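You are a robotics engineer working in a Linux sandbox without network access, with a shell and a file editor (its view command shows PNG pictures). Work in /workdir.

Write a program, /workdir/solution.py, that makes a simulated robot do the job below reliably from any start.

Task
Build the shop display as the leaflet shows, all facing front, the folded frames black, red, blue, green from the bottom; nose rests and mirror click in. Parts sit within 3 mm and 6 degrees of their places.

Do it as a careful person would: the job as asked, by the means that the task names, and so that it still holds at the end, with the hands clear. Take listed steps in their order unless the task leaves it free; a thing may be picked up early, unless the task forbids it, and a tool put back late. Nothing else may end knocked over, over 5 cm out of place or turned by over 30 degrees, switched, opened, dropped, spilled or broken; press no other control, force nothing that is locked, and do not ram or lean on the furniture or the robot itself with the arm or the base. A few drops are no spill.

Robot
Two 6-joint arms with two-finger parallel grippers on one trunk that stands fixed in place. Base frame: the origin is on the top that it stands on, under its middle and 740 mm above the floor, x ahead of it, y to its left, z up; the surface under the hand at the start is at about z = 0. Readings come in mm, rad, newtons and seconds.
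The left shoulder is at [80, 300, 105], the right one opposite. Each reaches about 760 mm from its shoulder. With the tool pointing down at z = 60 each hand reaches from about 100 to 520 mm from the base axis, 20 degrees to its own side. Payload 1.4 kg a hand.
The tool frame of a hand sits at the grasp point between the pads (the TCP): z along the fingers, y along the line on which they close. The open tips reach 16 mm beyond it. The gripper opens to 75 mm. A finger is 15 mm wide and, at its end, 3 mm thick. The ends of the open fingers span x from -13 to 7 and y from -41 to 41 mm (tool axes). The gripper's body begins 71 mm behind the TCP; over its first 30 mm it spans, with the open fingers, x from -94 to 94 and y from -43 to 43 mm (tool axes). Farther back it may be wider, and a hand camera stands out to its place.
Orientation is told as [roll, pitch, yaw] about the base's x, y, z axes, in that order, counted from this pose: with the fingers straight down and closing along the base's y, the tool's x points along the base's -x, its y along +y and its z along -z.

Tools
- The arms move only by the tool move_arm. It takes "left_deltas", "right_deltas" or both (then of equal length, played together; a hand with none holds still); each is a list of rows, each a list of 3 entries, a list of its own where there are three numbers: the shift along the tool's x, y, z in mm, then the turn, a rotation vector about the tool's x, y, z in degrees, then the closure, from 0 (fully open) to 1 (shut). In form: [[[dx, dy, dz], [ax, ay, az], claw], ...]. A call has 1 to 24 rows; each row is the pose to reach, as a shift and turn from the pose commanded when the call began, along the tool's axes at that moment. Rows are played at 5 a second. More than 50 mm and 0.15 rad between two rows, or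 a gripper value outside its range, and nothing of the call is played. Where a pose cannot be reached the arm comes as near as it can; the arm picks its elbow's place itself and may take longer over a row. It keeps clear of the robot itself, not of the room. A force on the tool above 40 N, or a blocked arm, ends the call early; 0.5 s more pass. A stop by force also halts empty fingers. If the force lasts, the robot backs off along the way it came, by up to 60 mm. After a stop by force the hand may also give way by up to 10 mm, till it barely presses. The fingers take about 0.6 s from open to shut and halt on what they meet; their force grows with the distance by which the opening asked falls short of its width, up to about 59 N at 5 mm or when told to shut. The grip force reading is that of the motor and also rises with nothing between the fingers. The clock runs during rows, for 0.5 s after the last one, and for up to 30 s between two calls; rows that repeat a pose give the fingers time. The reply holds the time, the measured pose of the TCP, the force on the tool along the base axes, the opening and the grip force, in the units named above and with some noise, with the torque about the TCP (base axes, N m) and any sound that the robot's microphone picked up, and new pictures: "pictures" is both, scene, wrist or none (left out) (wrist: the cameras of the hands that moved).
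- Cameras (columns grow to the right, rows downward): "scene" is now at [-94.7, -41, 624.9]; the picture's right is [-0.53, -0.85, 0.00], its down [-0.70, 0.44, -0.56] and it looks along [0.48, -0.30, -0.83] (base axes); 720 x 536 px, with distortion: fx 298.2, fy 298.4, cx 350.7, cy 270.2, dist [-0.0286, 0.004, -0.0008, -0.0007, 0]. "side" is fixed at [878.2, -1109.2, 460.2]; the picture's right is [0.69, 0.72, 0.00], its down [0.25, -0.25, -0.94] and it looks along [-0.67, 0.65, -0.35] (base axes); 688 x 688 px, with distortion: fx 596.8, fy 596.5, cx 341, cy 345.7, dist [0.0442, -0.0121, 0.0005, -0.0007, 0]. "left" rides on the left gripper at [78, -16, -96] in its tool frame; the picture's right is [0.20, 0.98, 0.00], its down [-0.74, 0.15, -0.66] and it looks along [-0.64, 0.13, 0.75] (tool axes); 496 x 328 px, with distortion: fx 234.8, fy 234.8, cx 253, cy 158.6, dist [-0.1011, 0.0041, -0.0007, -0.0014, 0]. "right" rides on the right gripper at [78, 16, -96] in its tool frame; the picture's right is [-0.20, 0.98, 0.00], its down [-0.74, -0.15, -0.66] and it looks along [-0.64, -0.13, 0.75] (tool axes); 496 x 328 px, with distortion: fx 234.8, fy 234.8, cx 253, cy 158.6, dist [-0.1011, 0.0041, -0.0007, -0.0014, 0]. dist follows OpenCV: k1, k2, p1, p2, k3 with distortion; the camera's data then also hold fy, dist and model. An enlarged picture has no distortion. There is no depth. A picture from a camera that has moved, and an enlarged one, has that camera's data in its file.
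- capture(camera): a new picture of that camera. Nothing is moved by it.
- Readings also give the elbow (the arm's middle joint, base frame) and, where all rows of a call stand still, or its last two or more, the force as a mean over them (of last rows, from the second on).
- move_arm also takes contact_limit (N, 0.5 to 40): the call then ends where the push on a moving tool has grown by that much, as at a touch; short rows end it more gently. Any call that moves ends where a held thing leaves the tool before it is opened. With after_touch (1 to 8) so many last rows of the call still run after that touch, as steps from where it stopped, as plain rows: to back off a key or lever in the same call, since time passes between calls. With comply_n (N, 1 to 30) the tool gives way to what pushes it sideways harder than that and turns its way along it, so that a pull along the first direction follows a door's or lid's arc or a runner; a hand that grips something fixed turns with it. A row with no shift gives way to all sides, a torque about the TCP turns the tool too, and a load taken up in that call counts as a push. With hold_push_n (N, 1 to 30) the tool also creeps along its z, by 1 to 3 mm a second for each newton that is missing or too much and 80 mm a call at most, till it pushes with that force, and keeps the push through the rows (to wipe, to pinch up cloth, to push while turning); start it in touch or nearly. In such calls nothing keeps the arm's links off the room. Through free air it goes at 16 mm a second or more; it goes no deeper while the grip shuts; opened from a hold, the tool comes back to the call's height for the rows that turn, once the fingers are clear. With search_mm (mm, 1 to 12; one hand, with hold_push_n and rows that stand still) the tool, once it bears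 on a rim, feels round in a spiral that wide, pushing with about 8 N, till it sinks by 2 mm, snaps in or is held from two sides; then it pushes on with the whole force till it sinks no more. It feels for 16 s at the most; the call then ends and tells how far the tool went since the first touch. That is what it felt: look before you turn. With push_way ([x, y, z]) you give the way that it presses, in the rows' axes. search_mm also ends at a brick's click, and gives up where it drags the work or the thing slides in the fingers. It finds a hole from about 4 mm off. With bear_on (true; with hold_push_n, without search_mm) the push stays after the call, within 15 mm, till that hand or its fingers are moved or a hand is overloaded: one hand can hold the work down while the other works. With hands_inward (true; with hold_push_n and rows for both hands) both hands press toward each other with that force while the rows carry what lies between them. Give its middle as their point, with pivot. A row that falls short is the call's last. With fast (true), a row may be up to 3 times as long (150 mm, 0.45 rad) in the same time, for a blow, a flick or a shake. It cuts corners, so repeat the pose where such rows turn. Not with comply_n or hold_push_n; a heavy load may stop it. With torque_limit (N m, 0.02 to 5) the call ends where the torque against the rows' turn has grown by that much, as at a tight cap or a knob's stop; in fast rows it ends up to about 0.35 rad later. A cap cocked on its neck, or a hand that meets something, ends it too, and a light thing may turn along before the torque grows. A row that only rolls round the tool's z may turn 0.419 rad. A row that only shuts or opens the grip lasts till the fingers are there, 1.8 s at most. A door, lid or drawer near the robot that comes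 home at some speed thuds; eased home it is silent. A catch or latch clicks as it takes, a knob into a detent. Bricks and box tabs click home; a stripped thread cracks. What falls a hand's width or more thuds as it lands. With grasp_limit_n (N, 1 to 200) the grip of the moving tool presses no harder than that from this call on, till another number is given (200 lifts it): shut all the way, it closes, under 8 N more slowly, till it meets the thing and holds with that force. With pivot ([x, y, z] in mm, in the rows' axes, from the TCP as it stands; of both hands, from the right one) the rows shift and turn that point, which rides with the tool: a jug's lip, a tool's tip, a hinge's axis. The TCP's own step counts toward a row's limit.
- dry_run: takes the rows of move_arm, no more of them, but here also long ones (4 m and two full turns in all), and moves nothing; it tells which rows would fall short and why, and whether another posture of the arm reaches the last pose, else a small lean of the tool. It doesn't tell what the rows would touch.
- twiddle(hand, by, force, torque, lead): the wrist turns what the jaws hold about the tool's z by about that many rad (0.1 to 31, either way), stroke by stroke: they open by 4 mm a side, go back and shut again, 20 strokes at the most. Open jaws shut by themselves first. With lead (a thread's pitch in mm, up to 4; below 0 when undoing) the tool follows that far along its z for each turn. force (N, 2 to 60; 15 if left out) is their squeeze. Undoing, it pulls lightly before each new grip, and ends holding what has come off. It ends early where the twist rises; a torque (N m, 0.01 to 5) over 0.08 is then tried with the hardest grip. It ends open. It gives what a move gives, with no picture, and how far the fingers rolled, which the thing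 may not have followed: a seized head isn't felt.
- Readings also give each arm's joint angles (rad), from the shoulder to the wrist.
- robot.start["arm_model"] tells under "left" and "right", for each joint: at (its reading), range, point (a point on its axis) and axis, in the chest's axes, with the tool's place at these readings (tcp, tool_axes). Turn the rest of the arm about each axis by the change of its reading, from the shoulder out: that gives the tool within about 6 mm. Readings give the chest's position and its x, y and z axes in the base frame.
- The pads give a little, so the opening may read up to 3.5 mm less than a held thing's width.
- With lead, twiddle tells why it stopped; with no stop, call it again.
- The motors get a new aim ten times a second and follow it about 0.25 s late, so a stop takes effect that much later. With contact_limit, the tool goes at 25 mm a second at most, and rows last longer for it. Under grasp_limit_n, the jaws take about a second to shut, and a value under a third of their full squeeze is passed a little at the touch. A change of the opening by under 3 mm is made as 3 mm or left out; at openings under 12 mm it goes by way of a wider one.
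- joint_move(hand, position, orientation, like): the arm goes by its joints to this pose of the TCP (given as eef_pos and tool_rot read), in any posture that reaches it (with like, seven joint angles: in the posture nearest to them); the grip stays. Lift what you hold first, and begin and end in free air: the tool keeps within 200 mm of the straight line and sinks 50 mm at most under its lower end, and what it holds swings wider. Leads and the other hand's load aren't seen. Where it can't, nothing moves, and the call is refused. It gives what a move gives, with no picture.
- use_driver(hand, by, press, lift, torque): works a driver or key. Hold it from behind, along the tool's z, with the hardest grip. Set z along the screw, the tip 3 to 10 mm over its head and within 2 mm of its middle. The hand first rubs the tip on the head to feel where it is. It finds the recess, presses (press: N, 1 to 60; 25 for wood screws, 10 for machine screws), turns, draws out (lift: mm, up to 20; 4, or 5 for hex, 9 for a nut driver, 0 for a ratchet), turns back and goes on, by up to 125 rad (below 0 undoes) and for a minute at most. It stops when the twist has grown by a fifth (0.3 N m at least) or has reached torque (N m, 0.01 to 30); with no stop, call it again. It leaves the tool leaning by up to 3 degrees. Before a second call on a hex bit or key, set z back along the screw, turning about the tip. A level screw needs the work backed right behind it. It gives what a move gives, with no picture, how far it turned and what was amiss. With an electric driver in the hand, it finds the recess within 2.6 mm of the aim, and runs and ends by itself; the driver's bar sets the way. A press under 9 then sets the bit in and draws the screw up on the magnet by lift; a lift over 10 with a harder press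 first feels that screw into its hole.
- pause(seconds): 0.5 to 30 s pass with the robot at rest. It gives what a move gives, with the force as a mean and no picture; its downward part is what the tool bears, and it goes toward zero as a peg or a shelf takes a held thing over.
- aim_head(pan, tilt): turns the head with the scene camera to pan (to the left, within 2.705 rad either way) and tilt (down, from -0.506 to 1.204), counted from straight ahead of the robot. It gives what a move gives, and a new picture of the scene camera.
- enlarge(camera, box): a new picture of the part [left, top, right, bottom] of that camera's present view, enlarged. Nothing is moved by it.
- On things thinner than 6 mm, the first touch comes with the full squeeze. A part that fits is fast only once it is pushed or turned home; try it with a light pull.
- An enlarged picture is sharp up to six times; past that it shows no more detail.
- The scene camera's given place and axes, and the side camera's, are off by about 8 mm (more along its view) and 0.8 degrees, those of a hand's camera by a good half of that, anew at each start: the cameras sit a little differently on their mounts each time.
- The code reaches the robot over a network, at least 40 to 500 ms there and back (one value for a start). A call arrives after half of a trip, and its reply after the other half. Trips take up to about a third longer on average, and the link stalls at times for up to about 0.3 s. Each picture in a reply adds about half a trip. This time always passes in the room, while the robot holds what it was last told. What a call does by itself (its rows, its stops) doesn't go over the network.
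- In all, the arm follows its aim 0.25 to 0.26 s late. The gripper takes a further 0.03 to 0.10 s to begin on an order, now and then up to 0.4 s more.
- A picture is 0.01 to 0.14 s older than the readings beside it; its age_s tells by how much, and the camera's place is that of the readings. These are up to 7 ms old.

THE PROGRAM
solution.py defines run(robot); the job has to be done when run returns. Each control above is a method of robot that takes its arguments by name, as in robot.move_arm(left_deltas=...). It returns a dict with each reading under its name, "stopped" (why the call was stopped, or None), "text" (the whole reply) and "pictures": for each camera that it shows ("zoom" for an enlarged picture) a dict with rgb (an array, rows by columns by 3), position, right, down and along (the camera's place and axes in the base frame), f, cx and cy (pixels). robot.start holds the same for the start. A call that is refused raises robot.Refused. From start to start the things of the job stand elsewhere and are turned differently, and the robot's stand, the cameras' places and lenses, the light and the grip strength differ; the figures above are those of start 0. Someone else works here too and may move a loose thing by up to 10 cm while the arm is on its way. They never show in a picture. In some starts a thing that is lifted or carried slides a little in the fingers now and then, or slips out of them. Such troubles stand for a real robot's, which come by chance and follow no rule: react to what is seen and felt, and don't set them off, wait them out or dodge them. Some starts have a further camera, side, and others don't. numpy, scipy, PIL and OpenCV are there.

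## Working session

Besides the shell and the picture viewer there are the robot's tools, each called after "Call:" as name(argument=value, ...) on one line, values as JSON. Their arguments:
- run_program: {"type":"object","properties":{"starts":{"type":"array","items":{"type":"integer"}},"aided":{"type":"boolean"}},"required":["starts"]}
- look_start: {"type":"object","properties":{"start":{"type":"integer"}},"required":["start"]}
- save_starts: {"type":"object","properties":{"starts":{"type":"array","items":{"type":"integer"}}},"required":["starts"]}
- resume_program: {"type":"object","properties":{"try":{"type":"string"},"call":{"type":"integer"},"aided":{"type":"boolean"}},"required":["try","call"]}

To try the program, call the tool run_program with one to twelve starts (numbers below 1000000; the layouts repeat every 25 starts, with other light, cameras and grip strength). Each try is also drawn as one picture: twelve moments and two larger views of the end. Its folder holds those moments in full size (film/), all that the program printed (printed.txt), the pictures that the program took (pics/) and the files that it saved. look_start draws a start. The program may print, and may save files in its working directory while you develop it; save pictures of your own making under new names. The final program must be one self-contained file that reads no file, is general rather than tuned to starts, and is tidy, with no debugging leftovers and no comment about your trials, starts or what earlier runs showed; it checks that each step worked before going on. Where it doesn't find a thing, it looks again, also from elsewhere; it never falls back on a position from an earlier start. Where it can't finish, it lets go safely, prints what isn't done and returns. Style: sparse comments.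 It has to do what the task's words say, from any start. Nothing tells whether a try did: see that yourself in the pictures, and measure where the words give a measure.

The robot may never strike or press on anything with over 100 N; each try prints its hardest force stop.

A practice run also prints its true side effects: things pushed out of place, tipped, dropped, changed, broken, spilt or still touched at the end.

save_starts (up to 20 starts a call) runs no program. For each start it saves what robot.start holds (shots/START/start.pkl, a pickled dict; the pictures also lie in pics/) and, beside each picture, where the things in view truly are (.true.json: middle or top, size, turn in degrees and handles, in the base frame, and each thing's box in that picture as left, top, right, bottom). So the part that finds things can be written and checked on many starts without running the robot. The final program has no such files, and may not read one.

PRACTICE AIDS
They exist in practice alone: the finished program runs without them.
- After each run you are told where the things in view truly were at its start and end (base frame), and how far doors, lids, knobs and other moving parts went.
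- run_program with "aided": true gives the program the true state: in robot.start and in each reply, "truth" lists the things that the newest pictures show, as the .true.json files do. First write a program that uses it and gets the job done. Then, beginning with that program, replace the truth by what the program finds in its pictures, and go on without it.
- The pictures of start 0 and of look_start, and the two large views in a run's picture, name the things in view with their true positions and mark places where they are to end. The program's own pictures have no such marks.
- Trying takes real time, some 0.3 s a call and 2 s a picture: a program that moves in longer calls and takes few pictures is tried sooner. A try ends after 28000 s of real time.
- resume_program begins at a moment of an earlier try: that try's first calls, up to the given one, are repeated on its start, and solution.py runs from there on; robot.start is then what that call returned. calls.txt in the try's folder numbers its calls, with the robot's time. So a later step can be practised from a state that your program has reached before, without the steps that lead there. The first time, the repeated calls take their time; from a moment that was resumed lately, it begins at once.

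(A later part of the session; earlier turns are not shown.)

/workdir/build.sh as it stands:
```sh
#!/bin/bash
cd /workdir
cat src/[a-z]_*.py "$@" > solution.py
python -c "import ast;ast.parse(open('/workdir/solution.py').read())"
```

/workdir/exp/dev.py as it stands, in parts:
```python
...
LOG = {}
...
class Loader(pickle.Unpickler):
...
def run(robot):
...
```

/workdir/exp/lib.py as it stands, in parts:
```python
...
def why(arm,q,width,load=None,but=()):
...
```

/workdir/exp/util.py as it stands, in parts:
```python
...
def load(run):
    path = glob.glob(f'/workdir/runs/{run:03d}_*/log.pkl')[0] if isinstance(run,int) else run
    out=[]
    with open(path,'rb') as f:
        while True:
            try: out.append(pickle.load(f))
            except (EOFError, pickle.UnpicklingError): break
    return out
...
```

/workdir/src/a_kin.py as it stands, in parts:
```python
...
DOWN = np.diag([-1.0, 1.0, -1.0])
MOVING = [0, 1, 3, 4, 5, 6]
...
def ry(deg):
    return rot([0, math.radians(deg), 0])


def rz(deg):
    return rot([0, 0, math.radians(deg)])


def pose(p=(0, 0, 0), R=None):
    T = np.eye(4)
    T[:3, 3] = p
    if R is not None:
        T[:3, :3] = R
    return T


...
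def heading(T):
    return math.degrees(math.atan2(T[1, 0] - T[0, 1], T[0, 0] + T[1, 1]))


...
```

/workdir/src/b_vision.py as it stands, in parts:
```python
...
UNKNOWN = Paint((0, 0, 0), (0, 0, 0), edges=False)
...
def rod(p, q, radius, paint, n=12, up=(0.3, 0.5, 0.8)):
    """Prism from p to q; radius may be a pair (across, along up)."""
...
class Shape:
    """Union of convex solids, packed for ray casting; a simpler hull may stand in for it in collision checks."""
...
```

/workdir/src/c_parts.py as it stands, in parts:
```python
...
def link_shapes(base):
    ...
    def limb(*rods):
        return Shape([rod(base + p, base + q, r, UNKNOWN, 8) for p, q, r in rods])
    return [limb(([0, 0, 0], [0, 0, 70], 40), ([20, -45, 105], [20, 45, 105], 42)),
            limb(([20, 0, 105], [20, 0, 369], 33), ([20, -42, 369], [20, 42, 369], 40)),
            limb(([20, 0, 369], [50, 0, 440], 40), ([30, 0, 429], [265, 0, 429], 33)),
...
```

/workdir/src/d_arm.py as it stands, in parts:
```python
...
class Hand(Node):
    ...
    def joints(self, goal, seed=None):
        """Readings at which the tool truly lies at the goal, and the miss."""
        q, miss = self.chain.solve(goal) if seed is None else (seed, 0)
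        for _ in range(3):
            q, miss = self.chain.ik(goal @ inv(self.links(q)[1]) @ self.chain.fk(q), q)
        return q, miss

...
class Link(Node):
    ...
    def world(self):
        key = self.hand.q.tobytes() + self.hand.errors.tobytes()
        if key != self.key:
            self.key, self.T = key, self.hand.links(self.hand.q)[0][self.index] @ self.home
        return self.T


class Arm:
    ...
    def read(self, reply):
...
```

```bash
cd /workdir && cat exp/dev.py exp/lib.py exp/p1.py exp/lay.py exp/util.py exp/vis.py; ls runs shots; ls start0 start0/pics
```

```text
import pickle, time, os, sys
np.set_printoptions(precision=2, suppress=True, linewidth=200)

class Logged:
    """Development wrapper: records calls, readings and pictures."""
    def __init__(self, robot):
        self._r = robot
        self.start = robot.start
        self.Refused = robot.Refused
        self.f = open('log.pkl', 'wb')
        self.tag = ''
        self.n = 0
        self._save('start', {}, robot.start)
    def _save(self, name, kw, r):
        d = {k: v for k, v in r.items() if k != 'pictures'}
        d['pictures'] = {c: dict(p, rgb=cv2.imencode('.png', p['rgb'])[1]) for c, p in (r.get('pictures') or {}).items()}
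        pickle.dump(dict(n=self.n, name=name, kw=kw, r=d, tag=self.tag, t=time.time()), self.f)
        self.f.flush()
    def note(self, name, **kw):
        pickle.dump(dict(n=self.n, name=name, kw=kw, r={'pictures': {}}, tag=self.tag, t=time.time()), self.f)
        self.f.flush()
    def __getattr__(self, name):
        fn = getattr(self._r, name)
        def call(**kw):
            r = fn(**kw)
            self.n += 1
            self._save(name, kw, r)
            return r
        return call


import json
def fmt(w):
    if isinstance(w, np.ndarray) and w.shape == (6,): return '[%.1f %.1f %.1f | %.1f %.1f %.1f]' % (*w[:3], *np.degrees(w[3:]))
    if isinstance(w, (float, np.floating)): return '%.2f' % w
    return str(w)
LOG = {}
def say(*words):
    r = LOG['robot']
    with open('say.txt', 'a') as f: f.write('%d %s\n' % (r.n, ' '.join(map(fmt, words))))
Job.say = lambda self, *w: say(*w)
_learn = Rig.learn
def learn(self, views, shown):
    t = time.process_time()
    fit = _learn(self, views, shown)
    if 'robot' in LOG:
        say('  look %.1fs' % (time.process_time() - t), ' '.join('%s:%d/%d' % (b.name[:6], 100 * fit.firmness(b), fit.laid(b)) for b in fit.support if fit.laid(b) > 10))
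        ims = []
        for v in views:
            im = v.rgb.copy()
            for m in fit.marks:
                if m.view is v:
                    for p, g in zip(v.project(apply(m.body.world(), m.local()))[0], getattr(m, 'good', [1] * len(m.edge))):
                        cv2.circle(im, tuple(np.round(p * 16).astype(int).tolist()), 12, (0, 255, 255) if g else (255, 0, 255), -1, cv2.LINE_AA, 4)
            ims.append(cv2.resize(im, (int(im.shape[1] * 480 / im.shape[0]), 480), interpolation=cv2.INTER_CUBIC))
        cv2.imwrite('look_%04d.jpg' % LOG['robot'].n, np.hstack(ims)[:, :, ::-1])
    return fit
Rig.learn = learn

class Saver(pickle.Pickler):
    def persistent_id(self, o):
        if isinstance(o, type) and globals().get(o.__name__) is o: return 'class', o.__name__
        if isinstance(o, Logged): return 'robot', ''
        if isinstance(o, Shape):
            for k, s in SHAPES.items():
                if s is o: return 'shape', k
class Loader(pickle.Unpickler):
    def persistent_load(self, p):
        return {'class': lambda: globals()[p[1]], 'robot': lambda: LOG.get('robot'), 'shape': lambda: SHAPES[p[1]]}[p[0]]()

def run(robot):
    import traceback
    cfg = json.load(open('/workdir/dev.json'))
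    robot = LOG['robot'] = Logged(robot)
    if cfg.get('from') and robot.start.get('clock', 1) > 0:
        job, first, robot.n = Loader(open(cfg['from'], 'rb')).load()
    else:
        job, first = Job(robot), 0
    try:
        for k, step in list(enumerate(job.steps()))[first:cfg.get('stop', 99)] + [(None, None)]:
            k = cfg.get('stop', 99) if k is None else k
            with open('ckpt_%02d_call%d.pkl' % (k, robot.n), 'wb') as f: Saver(f).dump((job, k, robot.n))
            if step is None: break
            say('==', k, *step)
            getattr(job, step[0])(*step[1:])
    except Exception:
        say(traceback.format_exc())
        print('failed')
    with open('end.pkl', 'wb') as f: Saver(f).dump((job, None, robot.n))
from util import *
import glob as _g
for _f in sorted(_g.glob('/workdir/src/[a-z]_*.py')): exec(compile(open(_f).read(),_f,'exec'))
_s=open('/workdir/exp/vis.py').read(); exec(_s[_s.index('def rectify'):])
class Still:
    class Refused(Exception): pass
    def __init__(s,k): s.start=pickle.load(open(f'/workdir/shots/{k}/start.pkl','rb'))
class Rep:
    def __init__(s,L): s.start=dict(L[0]['r'],pictures={p['kind']:p for p in pics(L[:1])})
def at(rig,L,n):
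    r=[e['r'] for e in L if e['n']<=n and 'right_eef_pos' in e['r']][-1]
    for a in rig.arms: a.read(r)
def why(arm,q,width,load=None,but=()):
    rig=arm.rig; names=['upper','fore','wrist','hand','f1','f2','load']
    B=[b for b in rig.bodies() if b not in but and b not in arm.links and arm.hand not in b.line()]
    O=[(b.name,b.placed()) for b in B]+[('pole',(POLE,np.eye(4))),('behind',(BEHIND,np.eye(4)))]
    out=[]
    for n,p in zip(names,arm.outline(q,width,load)):
        d0=distance([p],[],30); out.append((d0,n,'bench'))
        out+=[(d,n,m) for m,o in O for d in [distance([p],[o],30)] if d<d0]
    return 'm%.2f(J%d) '%(arm.chain.margin(q),1+np.minimum(q-arm.chain.low,arm.chain.high-q).argmin())+' '.join('%s-%s:%.1f'%(n,m,d) for d,n,m in sorted(out)[:4] if d<22)
from lib import *
from lay import layout
import time,sys
def world(k,upto):
    Rig.learn=lambda *a:None
    job=Job(Still(k))
    def add(kind,T):
        root=Node(kind,None,T)
        B=[Node(name,SHAPES[name],pose(pl),root) for name,*pl in KITS.get(kind,[(kind,0,0,0)])]; job.things+=B; return B
    for n,p in (('rack',[285,-530,0]),('plate',[115,-685,0]),('header',[115,-65,0]),('strip',[280,95,0])): add(n,pose(p))
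    sq=['black','green']
    for t in layout(k):
        T=pose(t['centre'][:2]+[0],rz(t['yaw']-90)); n=t['name']
        if 'plinth' in n: job.plinth=add('plinth',T)[0]
        if 'shelf' in n: add('shelf',T)
        if 'frame' in n: add('red' if 'oval' in n else 'blue' if 'round' in n else sq.pop(0),T@pose([4.3,0,0]))
    return job
def desc(G):
    pad=apply(G,[0,0,8]); 
    return '(%d,%d,%d) z[%.2f %.2f %.2f] y[%.0f %.0f]'%(*pad.round(),*G[:3,2],*G[:2,1])
_t=Arm.travel
def tr(a,q): a.goal=q; _t(a,q)
Arm.travel=tr
if __name__=='__main__':
  for k in map(int,sys.argv[1:]):
    job=world(k,0); print(k,job.plinth.world()[:2,3])
    def fit(arm,part,seat):
        way=way_of(part); t=time.time(); S=job.plinth.world()@seat
        try:
            G=job.choose(arm,part,way.grips,[(S,way.entry+12),(part.world(),way.pull)]); t1=time.time()
            rows=[]; arm.follow=lambda p:(rows.append(len(p)),setattr(arm.hand,'q',p[-1]),arm.hand.correct(0))
            arm.opening=arm.width=way.gape
            arm.travel(arm.hand.joints(backed(part.world()@G,way.back+22))[0])
            arm.follow([arm.hand.joints(raised(part.world(),way.pull)@G)[0]]); part.parent,part.T,arm.load=arm.hand,inv(G),part; arm.opening=arm.width=way.thick
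            arm.travel(arm.hand.joints(raised(S,way.entry+12)@G)[0]); m=arm.chain.margin(arm.q)
            arm.follow([arm.hand.joints(backed(S@G,way.back))[0]])
            print('  ',part.name,desc(G),'margin %.2f'%m,'%.1fs %.1fs'%(t1-t,time.time()-t1),rows[0::2])
        except Trouble as e:
            print('  ',part.name,e)
            if 'grip' in str(e):
                G=way.grips[0]
                for nm,T in (('hover',raised(S,way.entry+12)),('seat',S),('pick',part.world())):
                    q,miss=arm.hand.joints(T@G); print('       ',nm,'%.1f'%miss,why(arm,q,way.gape,but=[part]))
            else:
                for q in (arm.q,arm.goal): print('       ',q,why(arm,q,arm.width,arm.load and (part.shape,part.T)))
        arm.load=None; part.parent,part.T=job.plinth,seat; job.seats[part]=seat
    job.fit=fit
    for s in job.steps():
        if s[0] not in('begin','frames'): getattr(job,s[0])(*s[1:])
import json,glob
def layout(k):
    out={}
    for f in sorted(glob.glob(f'/workdir/shots/{k}/pics/*.true.json')):
        tr=json.load(open(f)); tr=tr['things'] if isinstance(tr,dict) else tr
        for t in tr: out[(t['name'],tuple(t.get('centre',t.get('top'))))]=t
    return list(out.values())
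if __name__=='__main__':
    for k in range(12):
        L=layout(k)
        print(k,[(t['centre'][:2],t['yaw']-90) for t in L if 'plinth' in t['name']],[(t['name'][4:6],int(t['centre'][0]),int(t['centre'][1]),int(t['yaw']-90)) for t in L if 'frame' in t['name']])
import sys; sys.path.insert(0,'/workdir/src')
from a_kin import *
import pickle, glob
np.set_printoptions(precision=2, suppress=True, linewidth=200)
def load(run):
    path = glob.glob(f'/workdir/runs/{run:03d}_*/log.pkl')[0] if isinstance(run,int) else run
    out=[]
    with open(path,'rb') as f:
        while True:
            try: out.append(pickle.load(f))
            except (EOFError, pickle.UnpicklingError): break
    return out
def pics(L, tag=None):
    out=[]
    for e in L:
        if tag is None or e['tag']==tag:
            for c,p in e['r']['pictures'].items():
                out.append(dict(p, rgb=cv2.imdecode(p['rgb'],1), cam=e['kw'].get('camera',c), kind=c, n=e['n'], r=e['r'], tag=e['tag']))
    return out
def montage(ims, cols, path='/workdir/tmp/m.png', labels=None, scale=1):
    ims=[cv2.resize(i,None,fx=scale,fy=scale,interpolation=cv2.INTER_AREA if scale<1 else cv2.INTER_CUBIC) if scale!=1 else i.copy() for i in ims]
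    H=max(i.shape[0] for i in ims);W=max(i.shape[1] for i in ims)
    ims=[cv2.copyMakeBorder(i,0,H-i.shape[0],0,W-i.shape[1],0) for i in ims]
    if labels:
        for i,l in zip(ims,labels): cv2.putText(i,str(l),(4,14),0,0.45,(255,255,0),1)
    while len(ims)%cols: ims.append(np.zeros_like(ims[0]))
    cv2.imwrite(path,np.vstack([np.hstack(ims[k:k+cols]) for k in range(0,len(ims),cols)])[:,:,::-1])
def show(P, cols, **kw):
    montage([p['rgb'] for p in P], cols, labels=[p['n'] for p in P], **kw)
def scatter(series, xr, yr, w=330, h=260, title=''):
    im=np.full((h,w,3),255,np.uint8)
    X=lambda x:int((x-xr[0])/(xr[1]-xr[0])*(w-1)); Y=lambda y:int((yr[1]-y)/(yr[1]-yr[0])*(h-1))
    def ticks(r):
        s=10**np.floor(np.log10((r[1]-r[0])/3)); s=s*(5 if (r[1]-r[0])/s>20 else 2 if (r[1]-r[0])/s>10 else 1)
        return np.arange(np.ceil(r[0]/s)*s,r[1],s)
    for t in ticks(xr): cv2.line(im,(X(t),0),(X(t),h),(220,220,220) if t else (120,120,120),1); cv2.putText(im,'%g'%t,(X(t),h-3),0,0.3,(0,0,0))
    for t in ticks(yr): cv2.line(im,(0,Y(t)),(w,Y(t)),(220,220,220) if t else (120,120,120),1); cv2.putText(im,'%g'%t,(0,Y(t)),0,0.3,(0,0,0))
    for (x,y),c in zip(series,[(255,0,0),(0,160,0),(0,0,255),(200,0,200),(0,170,170),(0,0,0)]):
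        for a,b in zip(x,y): cv2.circle(im,(X(a),Y(b)),2,c,-1)
    cv2.putText(im,title,(30,12),0,0.4,(0,0,0))
    return im
from util import *
exec(open('/workdir/src/b_vision.py').read())
exec(open('/workdir/src/c_parts.py').read())
def rectify(view, origin, ex, ey, w, h, res):
    """picture on the plane origin + a*ex + b*ey, a in w, b in h"""
    a,b=np.meshgrid(np.arange(w[0],w[1],res),np.arange(h[0],h[1],res))
    P=np.array(origin)+a[...,None]*np.array(ex)+b[...,None]*np.array(ey)
    uv,_=view.project(P)
    im=cv2.remap(view.rgb,uv[...,0].astype('f4'),uv[...,1].astype('f4'),cv2.INTER_CUBIC)
    return im
def grid(im,w,h,res,step=10,lab=2):
    im=im.copy()
    ov=im.copy()
    for a in np.arange(np.ceil(w[0]/step)*step,w[1],step):
        x=int(round((a-w[0])/res)); cv2.line(ov,(x,0),(x,im.shape[0]),(0,255,255),1)
    for b in np.arange(np.ceil(h[0]/step)*step,h[1],step):
        y=int(round((b-h[0])/res)); cv2.line(ov,(0,y),(im.shape[1],y),(0,255,255),1)
    im=cv2.addWeighted(im,0.75,ov,0.25,0)
    for a in np.arange(np.ceil(w[0]/step/lab)*step*lab,w[1],step*lab):
        cv2.putText(im,'%g'%a,(int((a-w[0])/res)-8,10),0,0.35,(255,255,255),1)
    for b in np.arange(np.ceil(h[0]/step/lab)*step*lab,h[1],step*lab):
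        cv2.putText(im,'%g'%b,(0,int((b-h[0])/res)+4),0,0.35,(255,255,255),1)
    return im
def overlay(view, fit=None, scale=1, marks=None):
    im=cv2.resize(view.rgb,None,fx=scale,fy=scale,interpolation=cv2.INTER_CUBIC)
    for m in (marks if marks is not None else fit.marks):
        if m.view is not view: continue
        uv=view.project(apply(m.body.world(),m.local()))[0]
        good=getattr(m,'good',np.ones(len(uv),bool))
        for p,g in zip(uv,good):
            cv2.circle(im,tuple(np.round(((p+0.5)*scale-0.5)*16).astype(int)),16,(0,255,255) if g else (255,0,255),-1,cv2.LINE_AA,4)
    return im
def wire(view, bodies, scale=1, im=None, col=(255,0,255)):
    if im is None: im=cv2.resize(view.rgb,None,fx=scale,fy=scale,interpolation=cv2.INTER_CUBIC)
    for b in bodies:
        E=apply(b.world(),b.shape.edges)
        t=np.linspace(0,1,7)[None,:,None]
        P=E[:,:1]*(1-t)+E[:,1:]*t
        uv,z=view.project(P)
        for l,zz in zip(uv,z):
            if zz.min()>10 and np.abs(l).max()<5000: cv2.polylines(im,[np.round(((l+0.5)*scale-0.5)*16).astype(np.int32)],False,col,1,cv2.LINE_AA,4)
    return im
runs:
002_start0
003_start0
004_start0
005_start0
006_start0
007_start0
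007_start1
007_start11
007_start3
007_start6
007_start9

shots:
0
1
10
11
2
3
4
5
6
7
8
9
start0:
pics

start0/pics:
000_left.json
000_left.png
000_right.json
000_right.png
000_scene.json
000_scene.png
000_side.json
000_side.png
```

View /workdir/start0/pics/000_side.png

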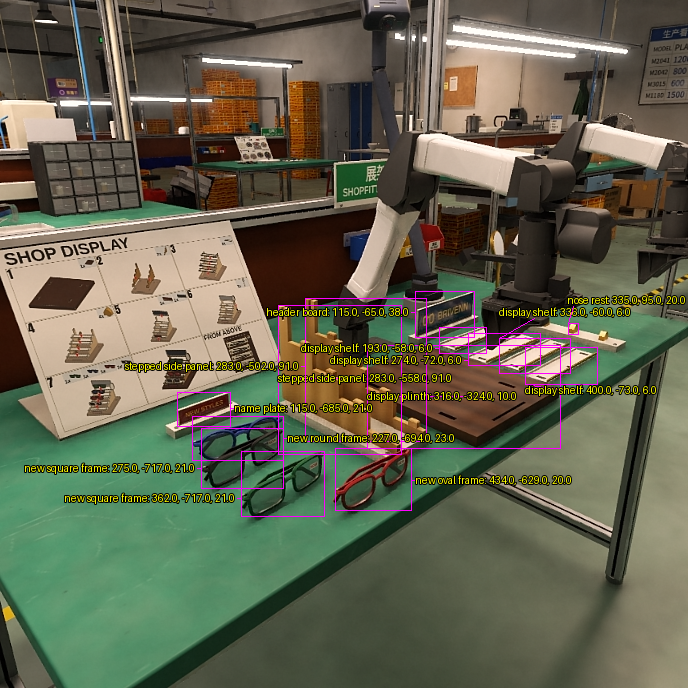

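View /workdir/start0/pics/000_scene.png

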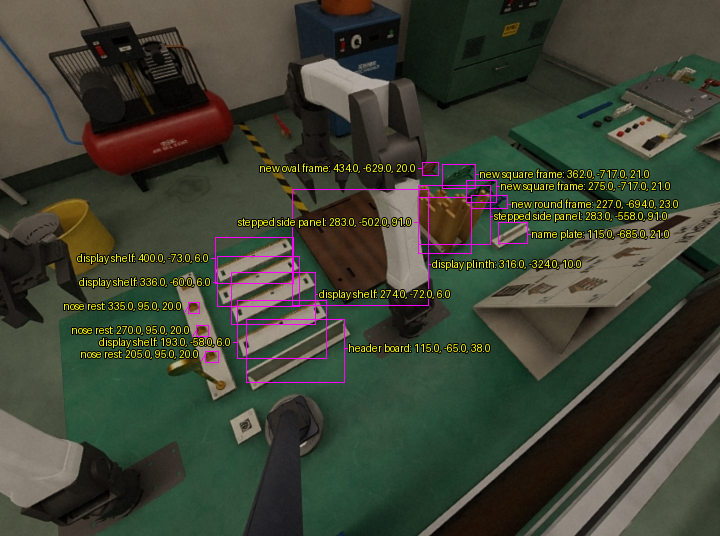

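```bash
cd /workdir && python - <<'E'
s=open('src/c_parts.py').read()
s=s.replace("""        return Shape([rod(base + p, base + q, r, UNKNOWN, 8) for p, q, r in rods])
    return [limb(([0, 0, 0], [0, 0, 70], 40), ([20, -45, 105], [20, 45, 105], 42)),
            limb(([20, 0, 105], [20, 0, 369], 33), ([20, -42, 369], [20, 42, 369], 40)),""",
"""        return Shape([rod(base + p, base + q, r, UNKNOWN, *(section or [8])) for p, q, r, *section in rods])
    return [limb(([0, 0, 0], [0, 0, 70], 40), ([20, -45, 105], [20, 45, 105], 42)),
            limb(([20, 0, 105], [20, 0, 369], 30.5, 4, (1, 0, 0)), ([20, -42, 369], [20, 42, 369], 40)),""")
open('src/c_parts.py','w').write(s)
E
echo '{"stop":3}' > dev.json; ./build.sh exp/dev.py; cd exp; python p1.py 0
```

```text
0 [ 316. -324.]
   panel (22,0,32) z[0.00 0.00 -1.00] y[0 1] margin 0.37 0.0s 0.1s [9, 14]
   panel (22,0,32) z[0.00 0.00 -1.00] y[0 1] margin 0.35 0.0s 0.2s [16, 13]
   shelf (0,20,10) z[0.00 0.00 -1.00] y[-1 0] margin 0.36 0.0s 3.6s [27, 17]
   shelf (0,0,10) z[0.00 0.00 -1.00] y[-1 0] margin 0.29 0.0s 0.3s [16, 17]
   shelf (0,0,10) z[0.00 0.00 -1.00] y[-1 0] margin 0.16 0.0s 0.3s [17, 19]
   shelf (0,0,10) z[0.09 0.00 -1.00] y[-1 0] margin 0.05 0.6s 0.4s [20, 21]
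   rest (0,0,15) z[0.00 0.34 -0.94] y[-1 0] margin 0.24 0.2s 2.8s [26, 22]
   rest (0,0,15) z[0.00 0.17 -0.98] y[-1 0] margin 0.23 0.0s 0.6s [26, 24]
   rest (0,0,15) z[0.00 0.17 -0.98] y[-1 0] margin 0.11 0.0s 0.3s [19, 20]
   rest (0,0,15) z[0.14 0.00 -0.99] y[-1 0] margin 0.09 0.2s 0.3s [24, 24]
   plate (0,0,29) z[0.00 0.00 -1.00] y[1 0] margin 0.32 0.0s 0.3s [25, 19]
```

Call:
run_program(starts=[0], aided=true)

```text
start 0: the program ran to its end; ended at 147 s after 74 calls; force stops 0; side effects: none; picture: runs/008_start0/film.png
truly, at the start (base frame, mm): display plinth middle [316.0, -324.0, 10.0], turned 90.0 degrees; stepped side panel middle [283.0, -558.0, 91.0], turned 90.0 degrees; stepped side panel middle [283.0, -502.0, 91.0], turned 90.0 degrees; display shelf middle [400.0, -73.0, 6.0], turned 90.0 degrees; new square frame middle [275.0, -717.0, 21.0], turned 95.0 degrees; display shelf middle [336.0, -60.0, 6.0], turned 90.0 degrees; new oval frame middle [434.0, -629.0, 20.0], turned 92.0 degrees; display shelf middle [274.0, -72.0, 6.0], turned 89.0 degrees; new round frame middle [227.0, -694.0, 23.0], turned 79.0 degrees; display shelf middle [193.0, -58.0, 6.0], turned 88.0 degrees; new square frame middle [362.0, -717.0, 21.0], turned 94.0 degrees; header board middle [115.0, -65.0, 38.0], turned 90.0 degrees; name plate middle [115.0, -685.0, 21.0], turned 90.0 degrees; nose rest middle [205.0, 95.0, 20.0], turned 90.0 degrees; nose rest middle [270.0, 95.0, 20.0], turned 90.0 degrees; nose rest middle [335.0, 95.0, 20.0], turned 90.0 degrees
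truly, at the end (base frame, mm): display plinth middle [316.0, -324.0, 10.0], turned 90.0 degrees; stepped side panel middle [304.0, -422.0, 95.0], turned 90.0 degrees; stepped side panel middle [305.0, -256.0, 95.0], turned 90.0 degrees; display shelf middle [400.0, -73.0, 6.0], turned 90.0 degrees; new square frame middle [275.0, -717.0, 21.0], turned 95.0 degrees; display shelf middle [336.0, -60.0, 6.0], turned 90.0 degrees; new oval frame middle [434.0, -629.0, 20.0], turned 92.0 degrees; display shelf middle [274.0, -72.0, 6.0], turned 89.0 degrees; new round frame middle [227.0, -694.0, 23.0], turned 79.0 degrees; display shelf middle [193.0, -58.0, 6.0], turned 88.0 degrees; new square frame middle [362.0, -717.0, 21.0], turned 94.0 degrees; header board middle [115.0, -65.0, 38.0], turned 90.0 degrees; name plate middle [115.0, -685.0, 21.0], turned 90.0 degrees; nose rest middle [205.0, 95.0, 20.0], turned 90.0 degrees; nose rest middle [270.0, 95.0, 20.0], turned 90.0 degrees; nose rest middle [335.0, 95.0, 20.0], turned 90.0 degrees
```

```bash
cd /workdir && ls runs/008_start0 | head -50 && cat runs/008_start0/say.txt
```

```text
calls.txt
ckpt_00_call0.pkl
ckpt_01_call10.pkl
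ckpt_02_call38.pkl
ckpt_03_call74.pkl
end.pkl
film
film.png
log.pkl
look_0000.jpg
look_0007.jpg
look_0010.jpg
look_0014.jpg
look_0017.jpg
look_0023.jpg
look_0027.jpg
look_0031.jpg
look_0038.jpg
look_0042.jpg
look_0045.jpg
look_0051.jpg
look_0055.jpg
look_0062.jpg
look_0067.jpg
look_0074.jpg
pics
printed.txt
say.txt
solution.py
0   look 0.0s finger:76/38 finger:80/36
0   look 0.0s finger:85/37 finger:86/39
0 == 0 begin
7   look 0.2s strip:84/100 rest:87/12 rest:89/11 plinth:81/129 shelf:72/92 shelf:90/83 shelf:70/126
10   look 0.4s strip:75/32 plinth:83/131 rack:82/42 panel:89/68 shelf:60/27 shelf:62/58 shelf:47/38 header:50/23 shelf:30/93
10 == 1 panel 1
14   look 0.3s plinth:81/206 rack:72/98 panel:80/251 panel:83/290
17   look 0.3s plinth:79/204 rack:70/97 panel:74/260 panel:85/270
19 grasp panel [-0.1 0.8 -0.6 | -0.1 -0.2 -0.1]
20 closed 7.30
23   look 0.3s plinth:79/196 rack:76/99 panel:85/403 panel:87/233
27   look 0.5s plinth:86/374 panel:73/477 shelf:75/192 shelf:73/194 shelf:72/211 rack:65/50 panel:60/15
31   look 0.5s plinth:86/394 panel:74/492 shelf:76/181 shelf:73/191 shelf:72/199 rack:64/51 panel:60/16
31 hover 0.28 [-0.1 -0.0 0.1 | 0.2 0.0 -0.1] [0.29 0.2  0.26]
32 lowered 8 [0.4 0.2 8.9 | -0.1 -0.1 0.1] [ 0.1 -0.9  0.1]
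33 lowered -1 [0.6 -0.4 0.2 | 0.0 0.1 -0.1] [0.5 0.7 3.5]
38   look 0.6s plinth:84/400 panel:87/360 shelf:79/183 shelf:72/201 shelf:73/198 rack:67/54 panel:61/26
38 seated panel [0.0 -0.0 -0.4 | 0.0 -0.0 -0.0] 0.87
38 == 2 panel -1
42   look 0.3s plinth:81/157 rack:69/150 panel:75/305 plate :81/53
45   look 0.3s plinth:79/165 rack:93/149 panel:71/321 plate :79/53
47 grasp panel [-0.5 0.7 -1.3 | 0.0 -0.2 0.1]
48 closed 7.30
51   look 0.3s plinth:82/174 rack:95/158 panel:83/478 plate :93/57 plate:84/12
55   look 0.5s plinth:63/136 rack:72/115 panel:91/171 panel:88/423
62   look 0.4s plinth:52/140 rack:64/121 panel:89/166 panel:85/413
62 hover 1.17 [-0.3 -0.8 -0.1 | -0.2 -0.1 -0.1] [0.35 0.31 0.3 ]
67   look 0.5s plinth:65/135 rack:68/119 panel:92/165 panel:85/416
67 hover 0.78 [-0.4 -0.6 0.5 | -0.0 -0.2 0.1] [0.34 0.3  0.29]
68 lowered 8 [0.4 -0.1 9.5 | -0.1 0.2 -0.1] [ 0.8 -0.8  0.4]
69 lowered -1 [0.5 -0.8 0.9 | 0.3 0.3 -0.0] [-0.6  0.6  0.6]
74   look 0.4s plinth:66/166 rack:80/151 panel:92/203 panel:94/231
74 seated panel [-0.1 -0.2 -0.4 | -0.1 -0.1 0.0] 0.94
```

View /workdir/runs/008_start0/film.png

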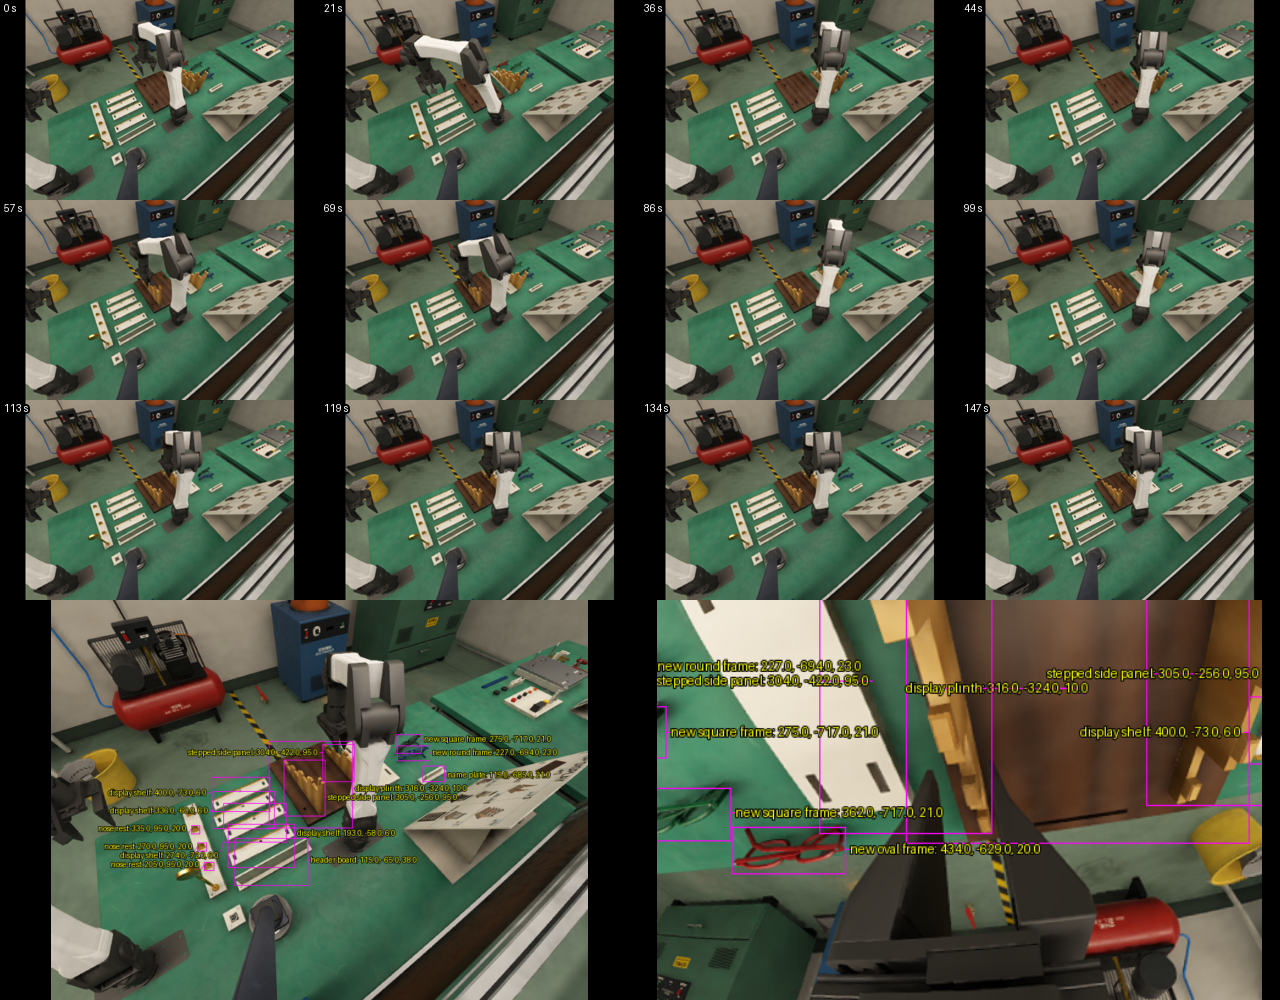

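```bash
cd /workdir && echo '{"stop":13,"from":"/workdir/runs/008_start0/ckpt_03_call74.pkl"}' > dev.json; tail -3 runs/008_start0/calls.txt
```

```text
72 146.5 s move_arm
73 146.7 s enlarge
74 147.1 s capture
```

Call:
resume_program(try="008_start0", call=74, aided=true)

```text
start 0: the program ran to its end; ended at 164 s after 5 calls; force stops 0; side effects: cd side1 is still touched; picture: runs/009_start0/film.png
truly, at the start (base frame, mm): display plinth middle [316.0, -324.0, 10.0], turned 90.0 degrees; stepped side panel middle [283.0, -558.0, 91.0], turned 90.0 degrees; stepped side panel middle [283.0, -502.0, 91.0], turned 90.0 degrees; display shelf middle [400.0, -73.0, 6.0], turned 90.0 degrees; new square frame middle [275.0, -717.0, 21.0], turned 95.0 degrees; display shelf middle [336.0, -60.0, 6.0], turned 90.0 degrees; new oval frame middle [434.0, -629.0, 20.0], turned 92.0 degrees; display shelf middle [274.0, -72.0, 6.0], turned 89.0 degrees; new round frame middle [227.0, -694.0, 23.0], turned 79.0 degrees; display shelf middle [193.0, -58.0, 6.0], turned 88.0 degrees; new square frame middle [362.0, -717.0, 21.0], turned 94.0 degrees; header board middle [115.0, -65.0, 38.0], turned 90.0 degrees; name plate middle [115.0, -685.0, 21.0], turned 90.0 degrees; nose rest middle [205.0, 95.0, 20.0], turned 90.0 degrees; nose rest middle [270.0, 95.0, 20.0], turned 90.0 degrees; nose rest middle [335.0, 95.0, 20.0], turned 90.0 degrees
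truly, at the end (base frame, mm): display plinth middle [317.0, -324.0, 10.0], turned 90.0 degrees; stepped side panel middle [304.0, -422.0, 95.0], turned 90.0 degrees; stepped side panel middle [305.0, -257.0, 95.0], turned 90.0 degrees; display shelf middle [400.0, -73.0, 6.0], turned 90.0 degrees; new square frame middle [275.0, -717.0, 21.0], turned 95.0 degrees; display shelf middle [336.0, -60.0, 6.0], turned 90.0 degrees; new oval frame middle [434.0, -629.0, 20.0], turned 92.0 degrees; display shelf middle [274.0, -72.0, 6.0], turned 89.0 degrees; new round frame middle [227.0, -694.0, 23.0], turned 79.0 degrees; display shelf middle [193.0, -58.0, 6.0], turned 88.0 degrees; new square frame middle [362.0, -717.0, 21.0], turned 94.0 degrees; header board middle [115.0, -65.0, 38.0], turned 90.0 degrees; name plate middle [115.0, -685.0, 21.0], turned 90.0 degrees; nose rest middle [205.0, 95.0, 20.0], turned 90.0 degrees; nose rest middle [270.0, 95.0, 20.0], turned 90.0 degrees; nose rest middle [335.0, 95.0, 20.0], turned 90.0 degrees
failed
```

```bash
cd /workdir && cat runs/009_start0/say.txt; tail -6 runs/009_start0/calls.txt; cat > exp/tail.py <<'E'
from util import *
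import sys
L=load(glob.glob(f'/workdir/runs/{sys.argv[1]}*/log.pkl')[0])
a,b=int(sys.argv[2]),int(sys.argv[3])
side=sys.argv[4] if len(sys.argv)>4 else 'right'
for e in L:
    if a<=e['n']<=b and side+'_eef_pos' in e['r']:
        r=e['r']; kw=e['kw']
        print(e['n'],e['name'],len(kw.get(side+'_deltas',[])),np.array(r[side+'_eef_pos']),np.array(r[side+'_joint angles'])[MOVING],'F',np.array(r[side+'_wrist_force']),'o',r[side+'_opening'],r['stopped'], [l for l in r['text'].split('\n') if 'sound' in l.lower()])
E
cd exp; python tail.py 009 70 90
```

```text
74 == 3 frames
79 Traceback (most recent call last):
  File "solution.py", line 1646, in run
    getattr(job, step[0])(*step[1:])
    ~~~~~~~~~~~~~~~~~~~~~^^^^^^^^^^^
  File "solution.py", line 1544, in frames
    self.explore(FRAME_COLOURS)
    ~~~~~~~~~~~~^^^^^^^^^^^^^^^
  File "solution.py", line 1364, in explore
    for views in self.vantages():
                 ~~~~~~~~~~~~~^^
  File "solution.py", line 1357, in vantages
    arm.travel(arm.hand.joints(pose([520, y, 170], rz(yaw) @ ry(-25) @ DOWN))[0])
    ~~~~~~~~~~^^^^^^^^^^^^^^^^^^^^^^^^^^^^^^^^^^^^^^^^^^^^^^^^^^^^^^^^^^^^^^^^^^^
  File "solution.py", line 1051, in travel
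    self.follow(path)
    ~~~~~~~~~~~^^^^^^
  File "solution.py", line 935, in follow
    self.play(np.vstack([path + lead, path[-1] + lead[-1], path[-1]]) + self.sag)
    ~~~~~~~~~^^^^^^^^^^^^^^^^^^^^^^^^^^^^^^^^^^^^^^^^^^^^^^^^^^^^^^^^^^^^^^^^^^^^
  File "solution.py", line 929, in play
    raise Trouble(f"the {self.side} arm was stopped: {reply['stopped']}")
<run_path>.Trouble: the right arm was stopped: stopped in row 16 (right hand): the arm was blocked (upper arm on something outside); the commanded pose is now the measured one

74 147.1 s capture
75 147.4 s enlarge
76 147.8 s enlarge
77 148.2 s enlarge
78 159.7 s move_arm
79 163.8 s move_arm
78 move_arm 20 [438.3 -20.1 308.1] [0.65 0.59 0.39 1.4  1.64 0.1 ] F [ 0.  -0.5  0. ] o 25.8 None []
79 move_arm 19 [483.9 -25.2 218.9] [ 0.57  0.78  0.4   1.38  1.56 -0.04] F [ 0.2 -0.5  0. ] o 25.8 stopped in row 16 (right hand): the arm was blocked (upper arm on something outside); the commanded pose is now the measured one []
```

View /workdir/runs/009_start0/film.png

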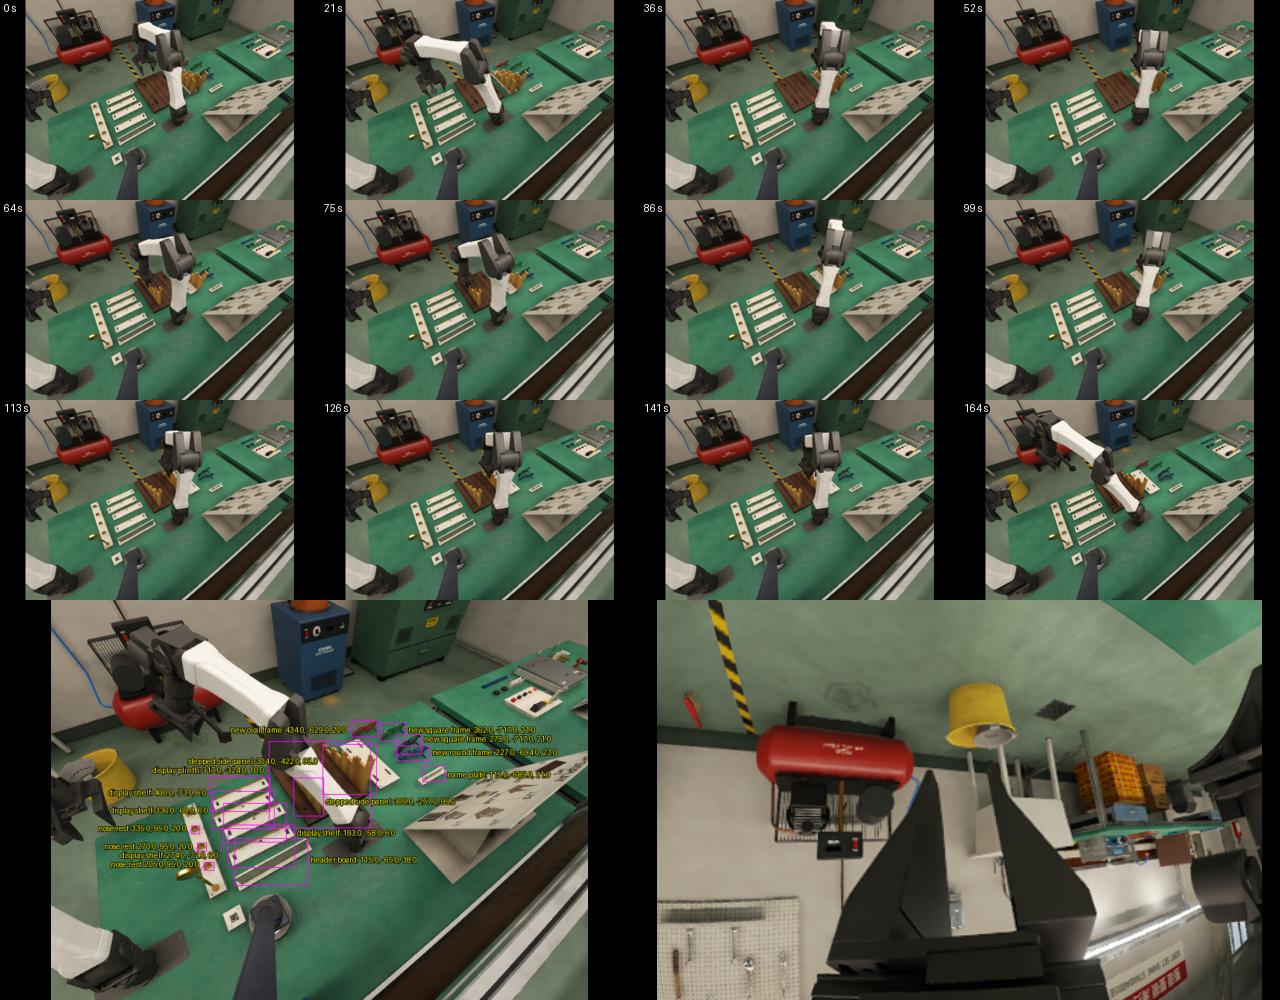

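```bash
cd /workdir/exp && cat >> lib.py <<'E'
_s=open('/workdir/exp/dev.py').read(); LOG={}
exec(_s[_s.index('class Logged'):_s.index('import json')]); exec(_s[_s.index('class Saver'):_s.index('def run(')])
def ckpt(run,name='end'):
    return Loader(open(glob.glob(f'/workdir/runs/{run}*/{name}*.pkl')[0],'rb')).load()[0]
E
cat > c2.py <<'E'
from lib import *
job=ckpt('009'); arm=job.rig.right
print(arm.q, why(arm,arm.q,25), arm.hand.errors[6:12]*1e3)
g=arm.hand.joints(pose([520,-40,170],rz(35)@ry(-25)@DOWN))[0]; print(g,why(arm,g,25))
for d in (0,-0.02,-0.04,-0.06): print(d,why(arm,arm.q+[0,d,0,0,0,0],25))
for t in job.things: print(t.name,t.world()[:3,3],heading(t.world()))
E
python c2.py
```

```text
[ 0.57  0.78  0.4   1.37  1.56 -0.04] m0.16(J4) upper-panel:-7.8 [-18.72  12.42 -10.24   5.34 -33.59 -42.38]
[ 0.53  1.03  0.1   1.54  1.55 -0.05] m0.00(J4) upper-panel:-13.7
0 m0.16(J4) upper-panel:-7.8
-0.02 m0.16(J4) upper-panel:-5.2
-0.04 m0.16(J4) upper-panel:-4.2
-0.06 m0.16(J4) upper-panel:-1.7
strip [297.11  95.61   0.06] -1.2733819826249484
mirror [157.14  98.7   13.29] -1.2733819826249484
rest [222.1   97.26  13.32] -1.277072475570382
rest [287.08  95.87  13.38] -1.2760328129803786
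rest [352.13  94.34  13.38] -1.2789402993715788
rest [417.08  92.9   13.4 ] -1.2750175650673297
plinth [ 324.46 -324.64   19.72] -1.547177267212569
rack [ 288.61 -529.51    0.23] -0.9639437896754949
panel [ 314.93 -256.31   19.43] -1.5523637551773024
panel [ 310.24 -422.52   19.29] -1.5070438340570842
shelf [413.17 -75.43  -0.04] -1.1564847357522963
shelf [206.27 -55.66   0.01] -3.3326033839498077
shelf [287.92 -71.69  -0.01] -2.2517815663245373
shelf [349.71 -60.68   0.02] -1.1884873560877243
header holder [128.4  -60.7    0.03] -1.2263729591779138
header [128.42 -60.7    3.03] -1.2025767627443686
plate holder [ 115.53 -682.33   -0.01] -1.226963902291469
plate [ 115.51 -682.22    2.92] -1.2292033094796864
black [ 279.42 -717.71    0.  ] 4.076129167755731
blue [ 231.92 -694.81   -0.  ] -12.101142395950454
```

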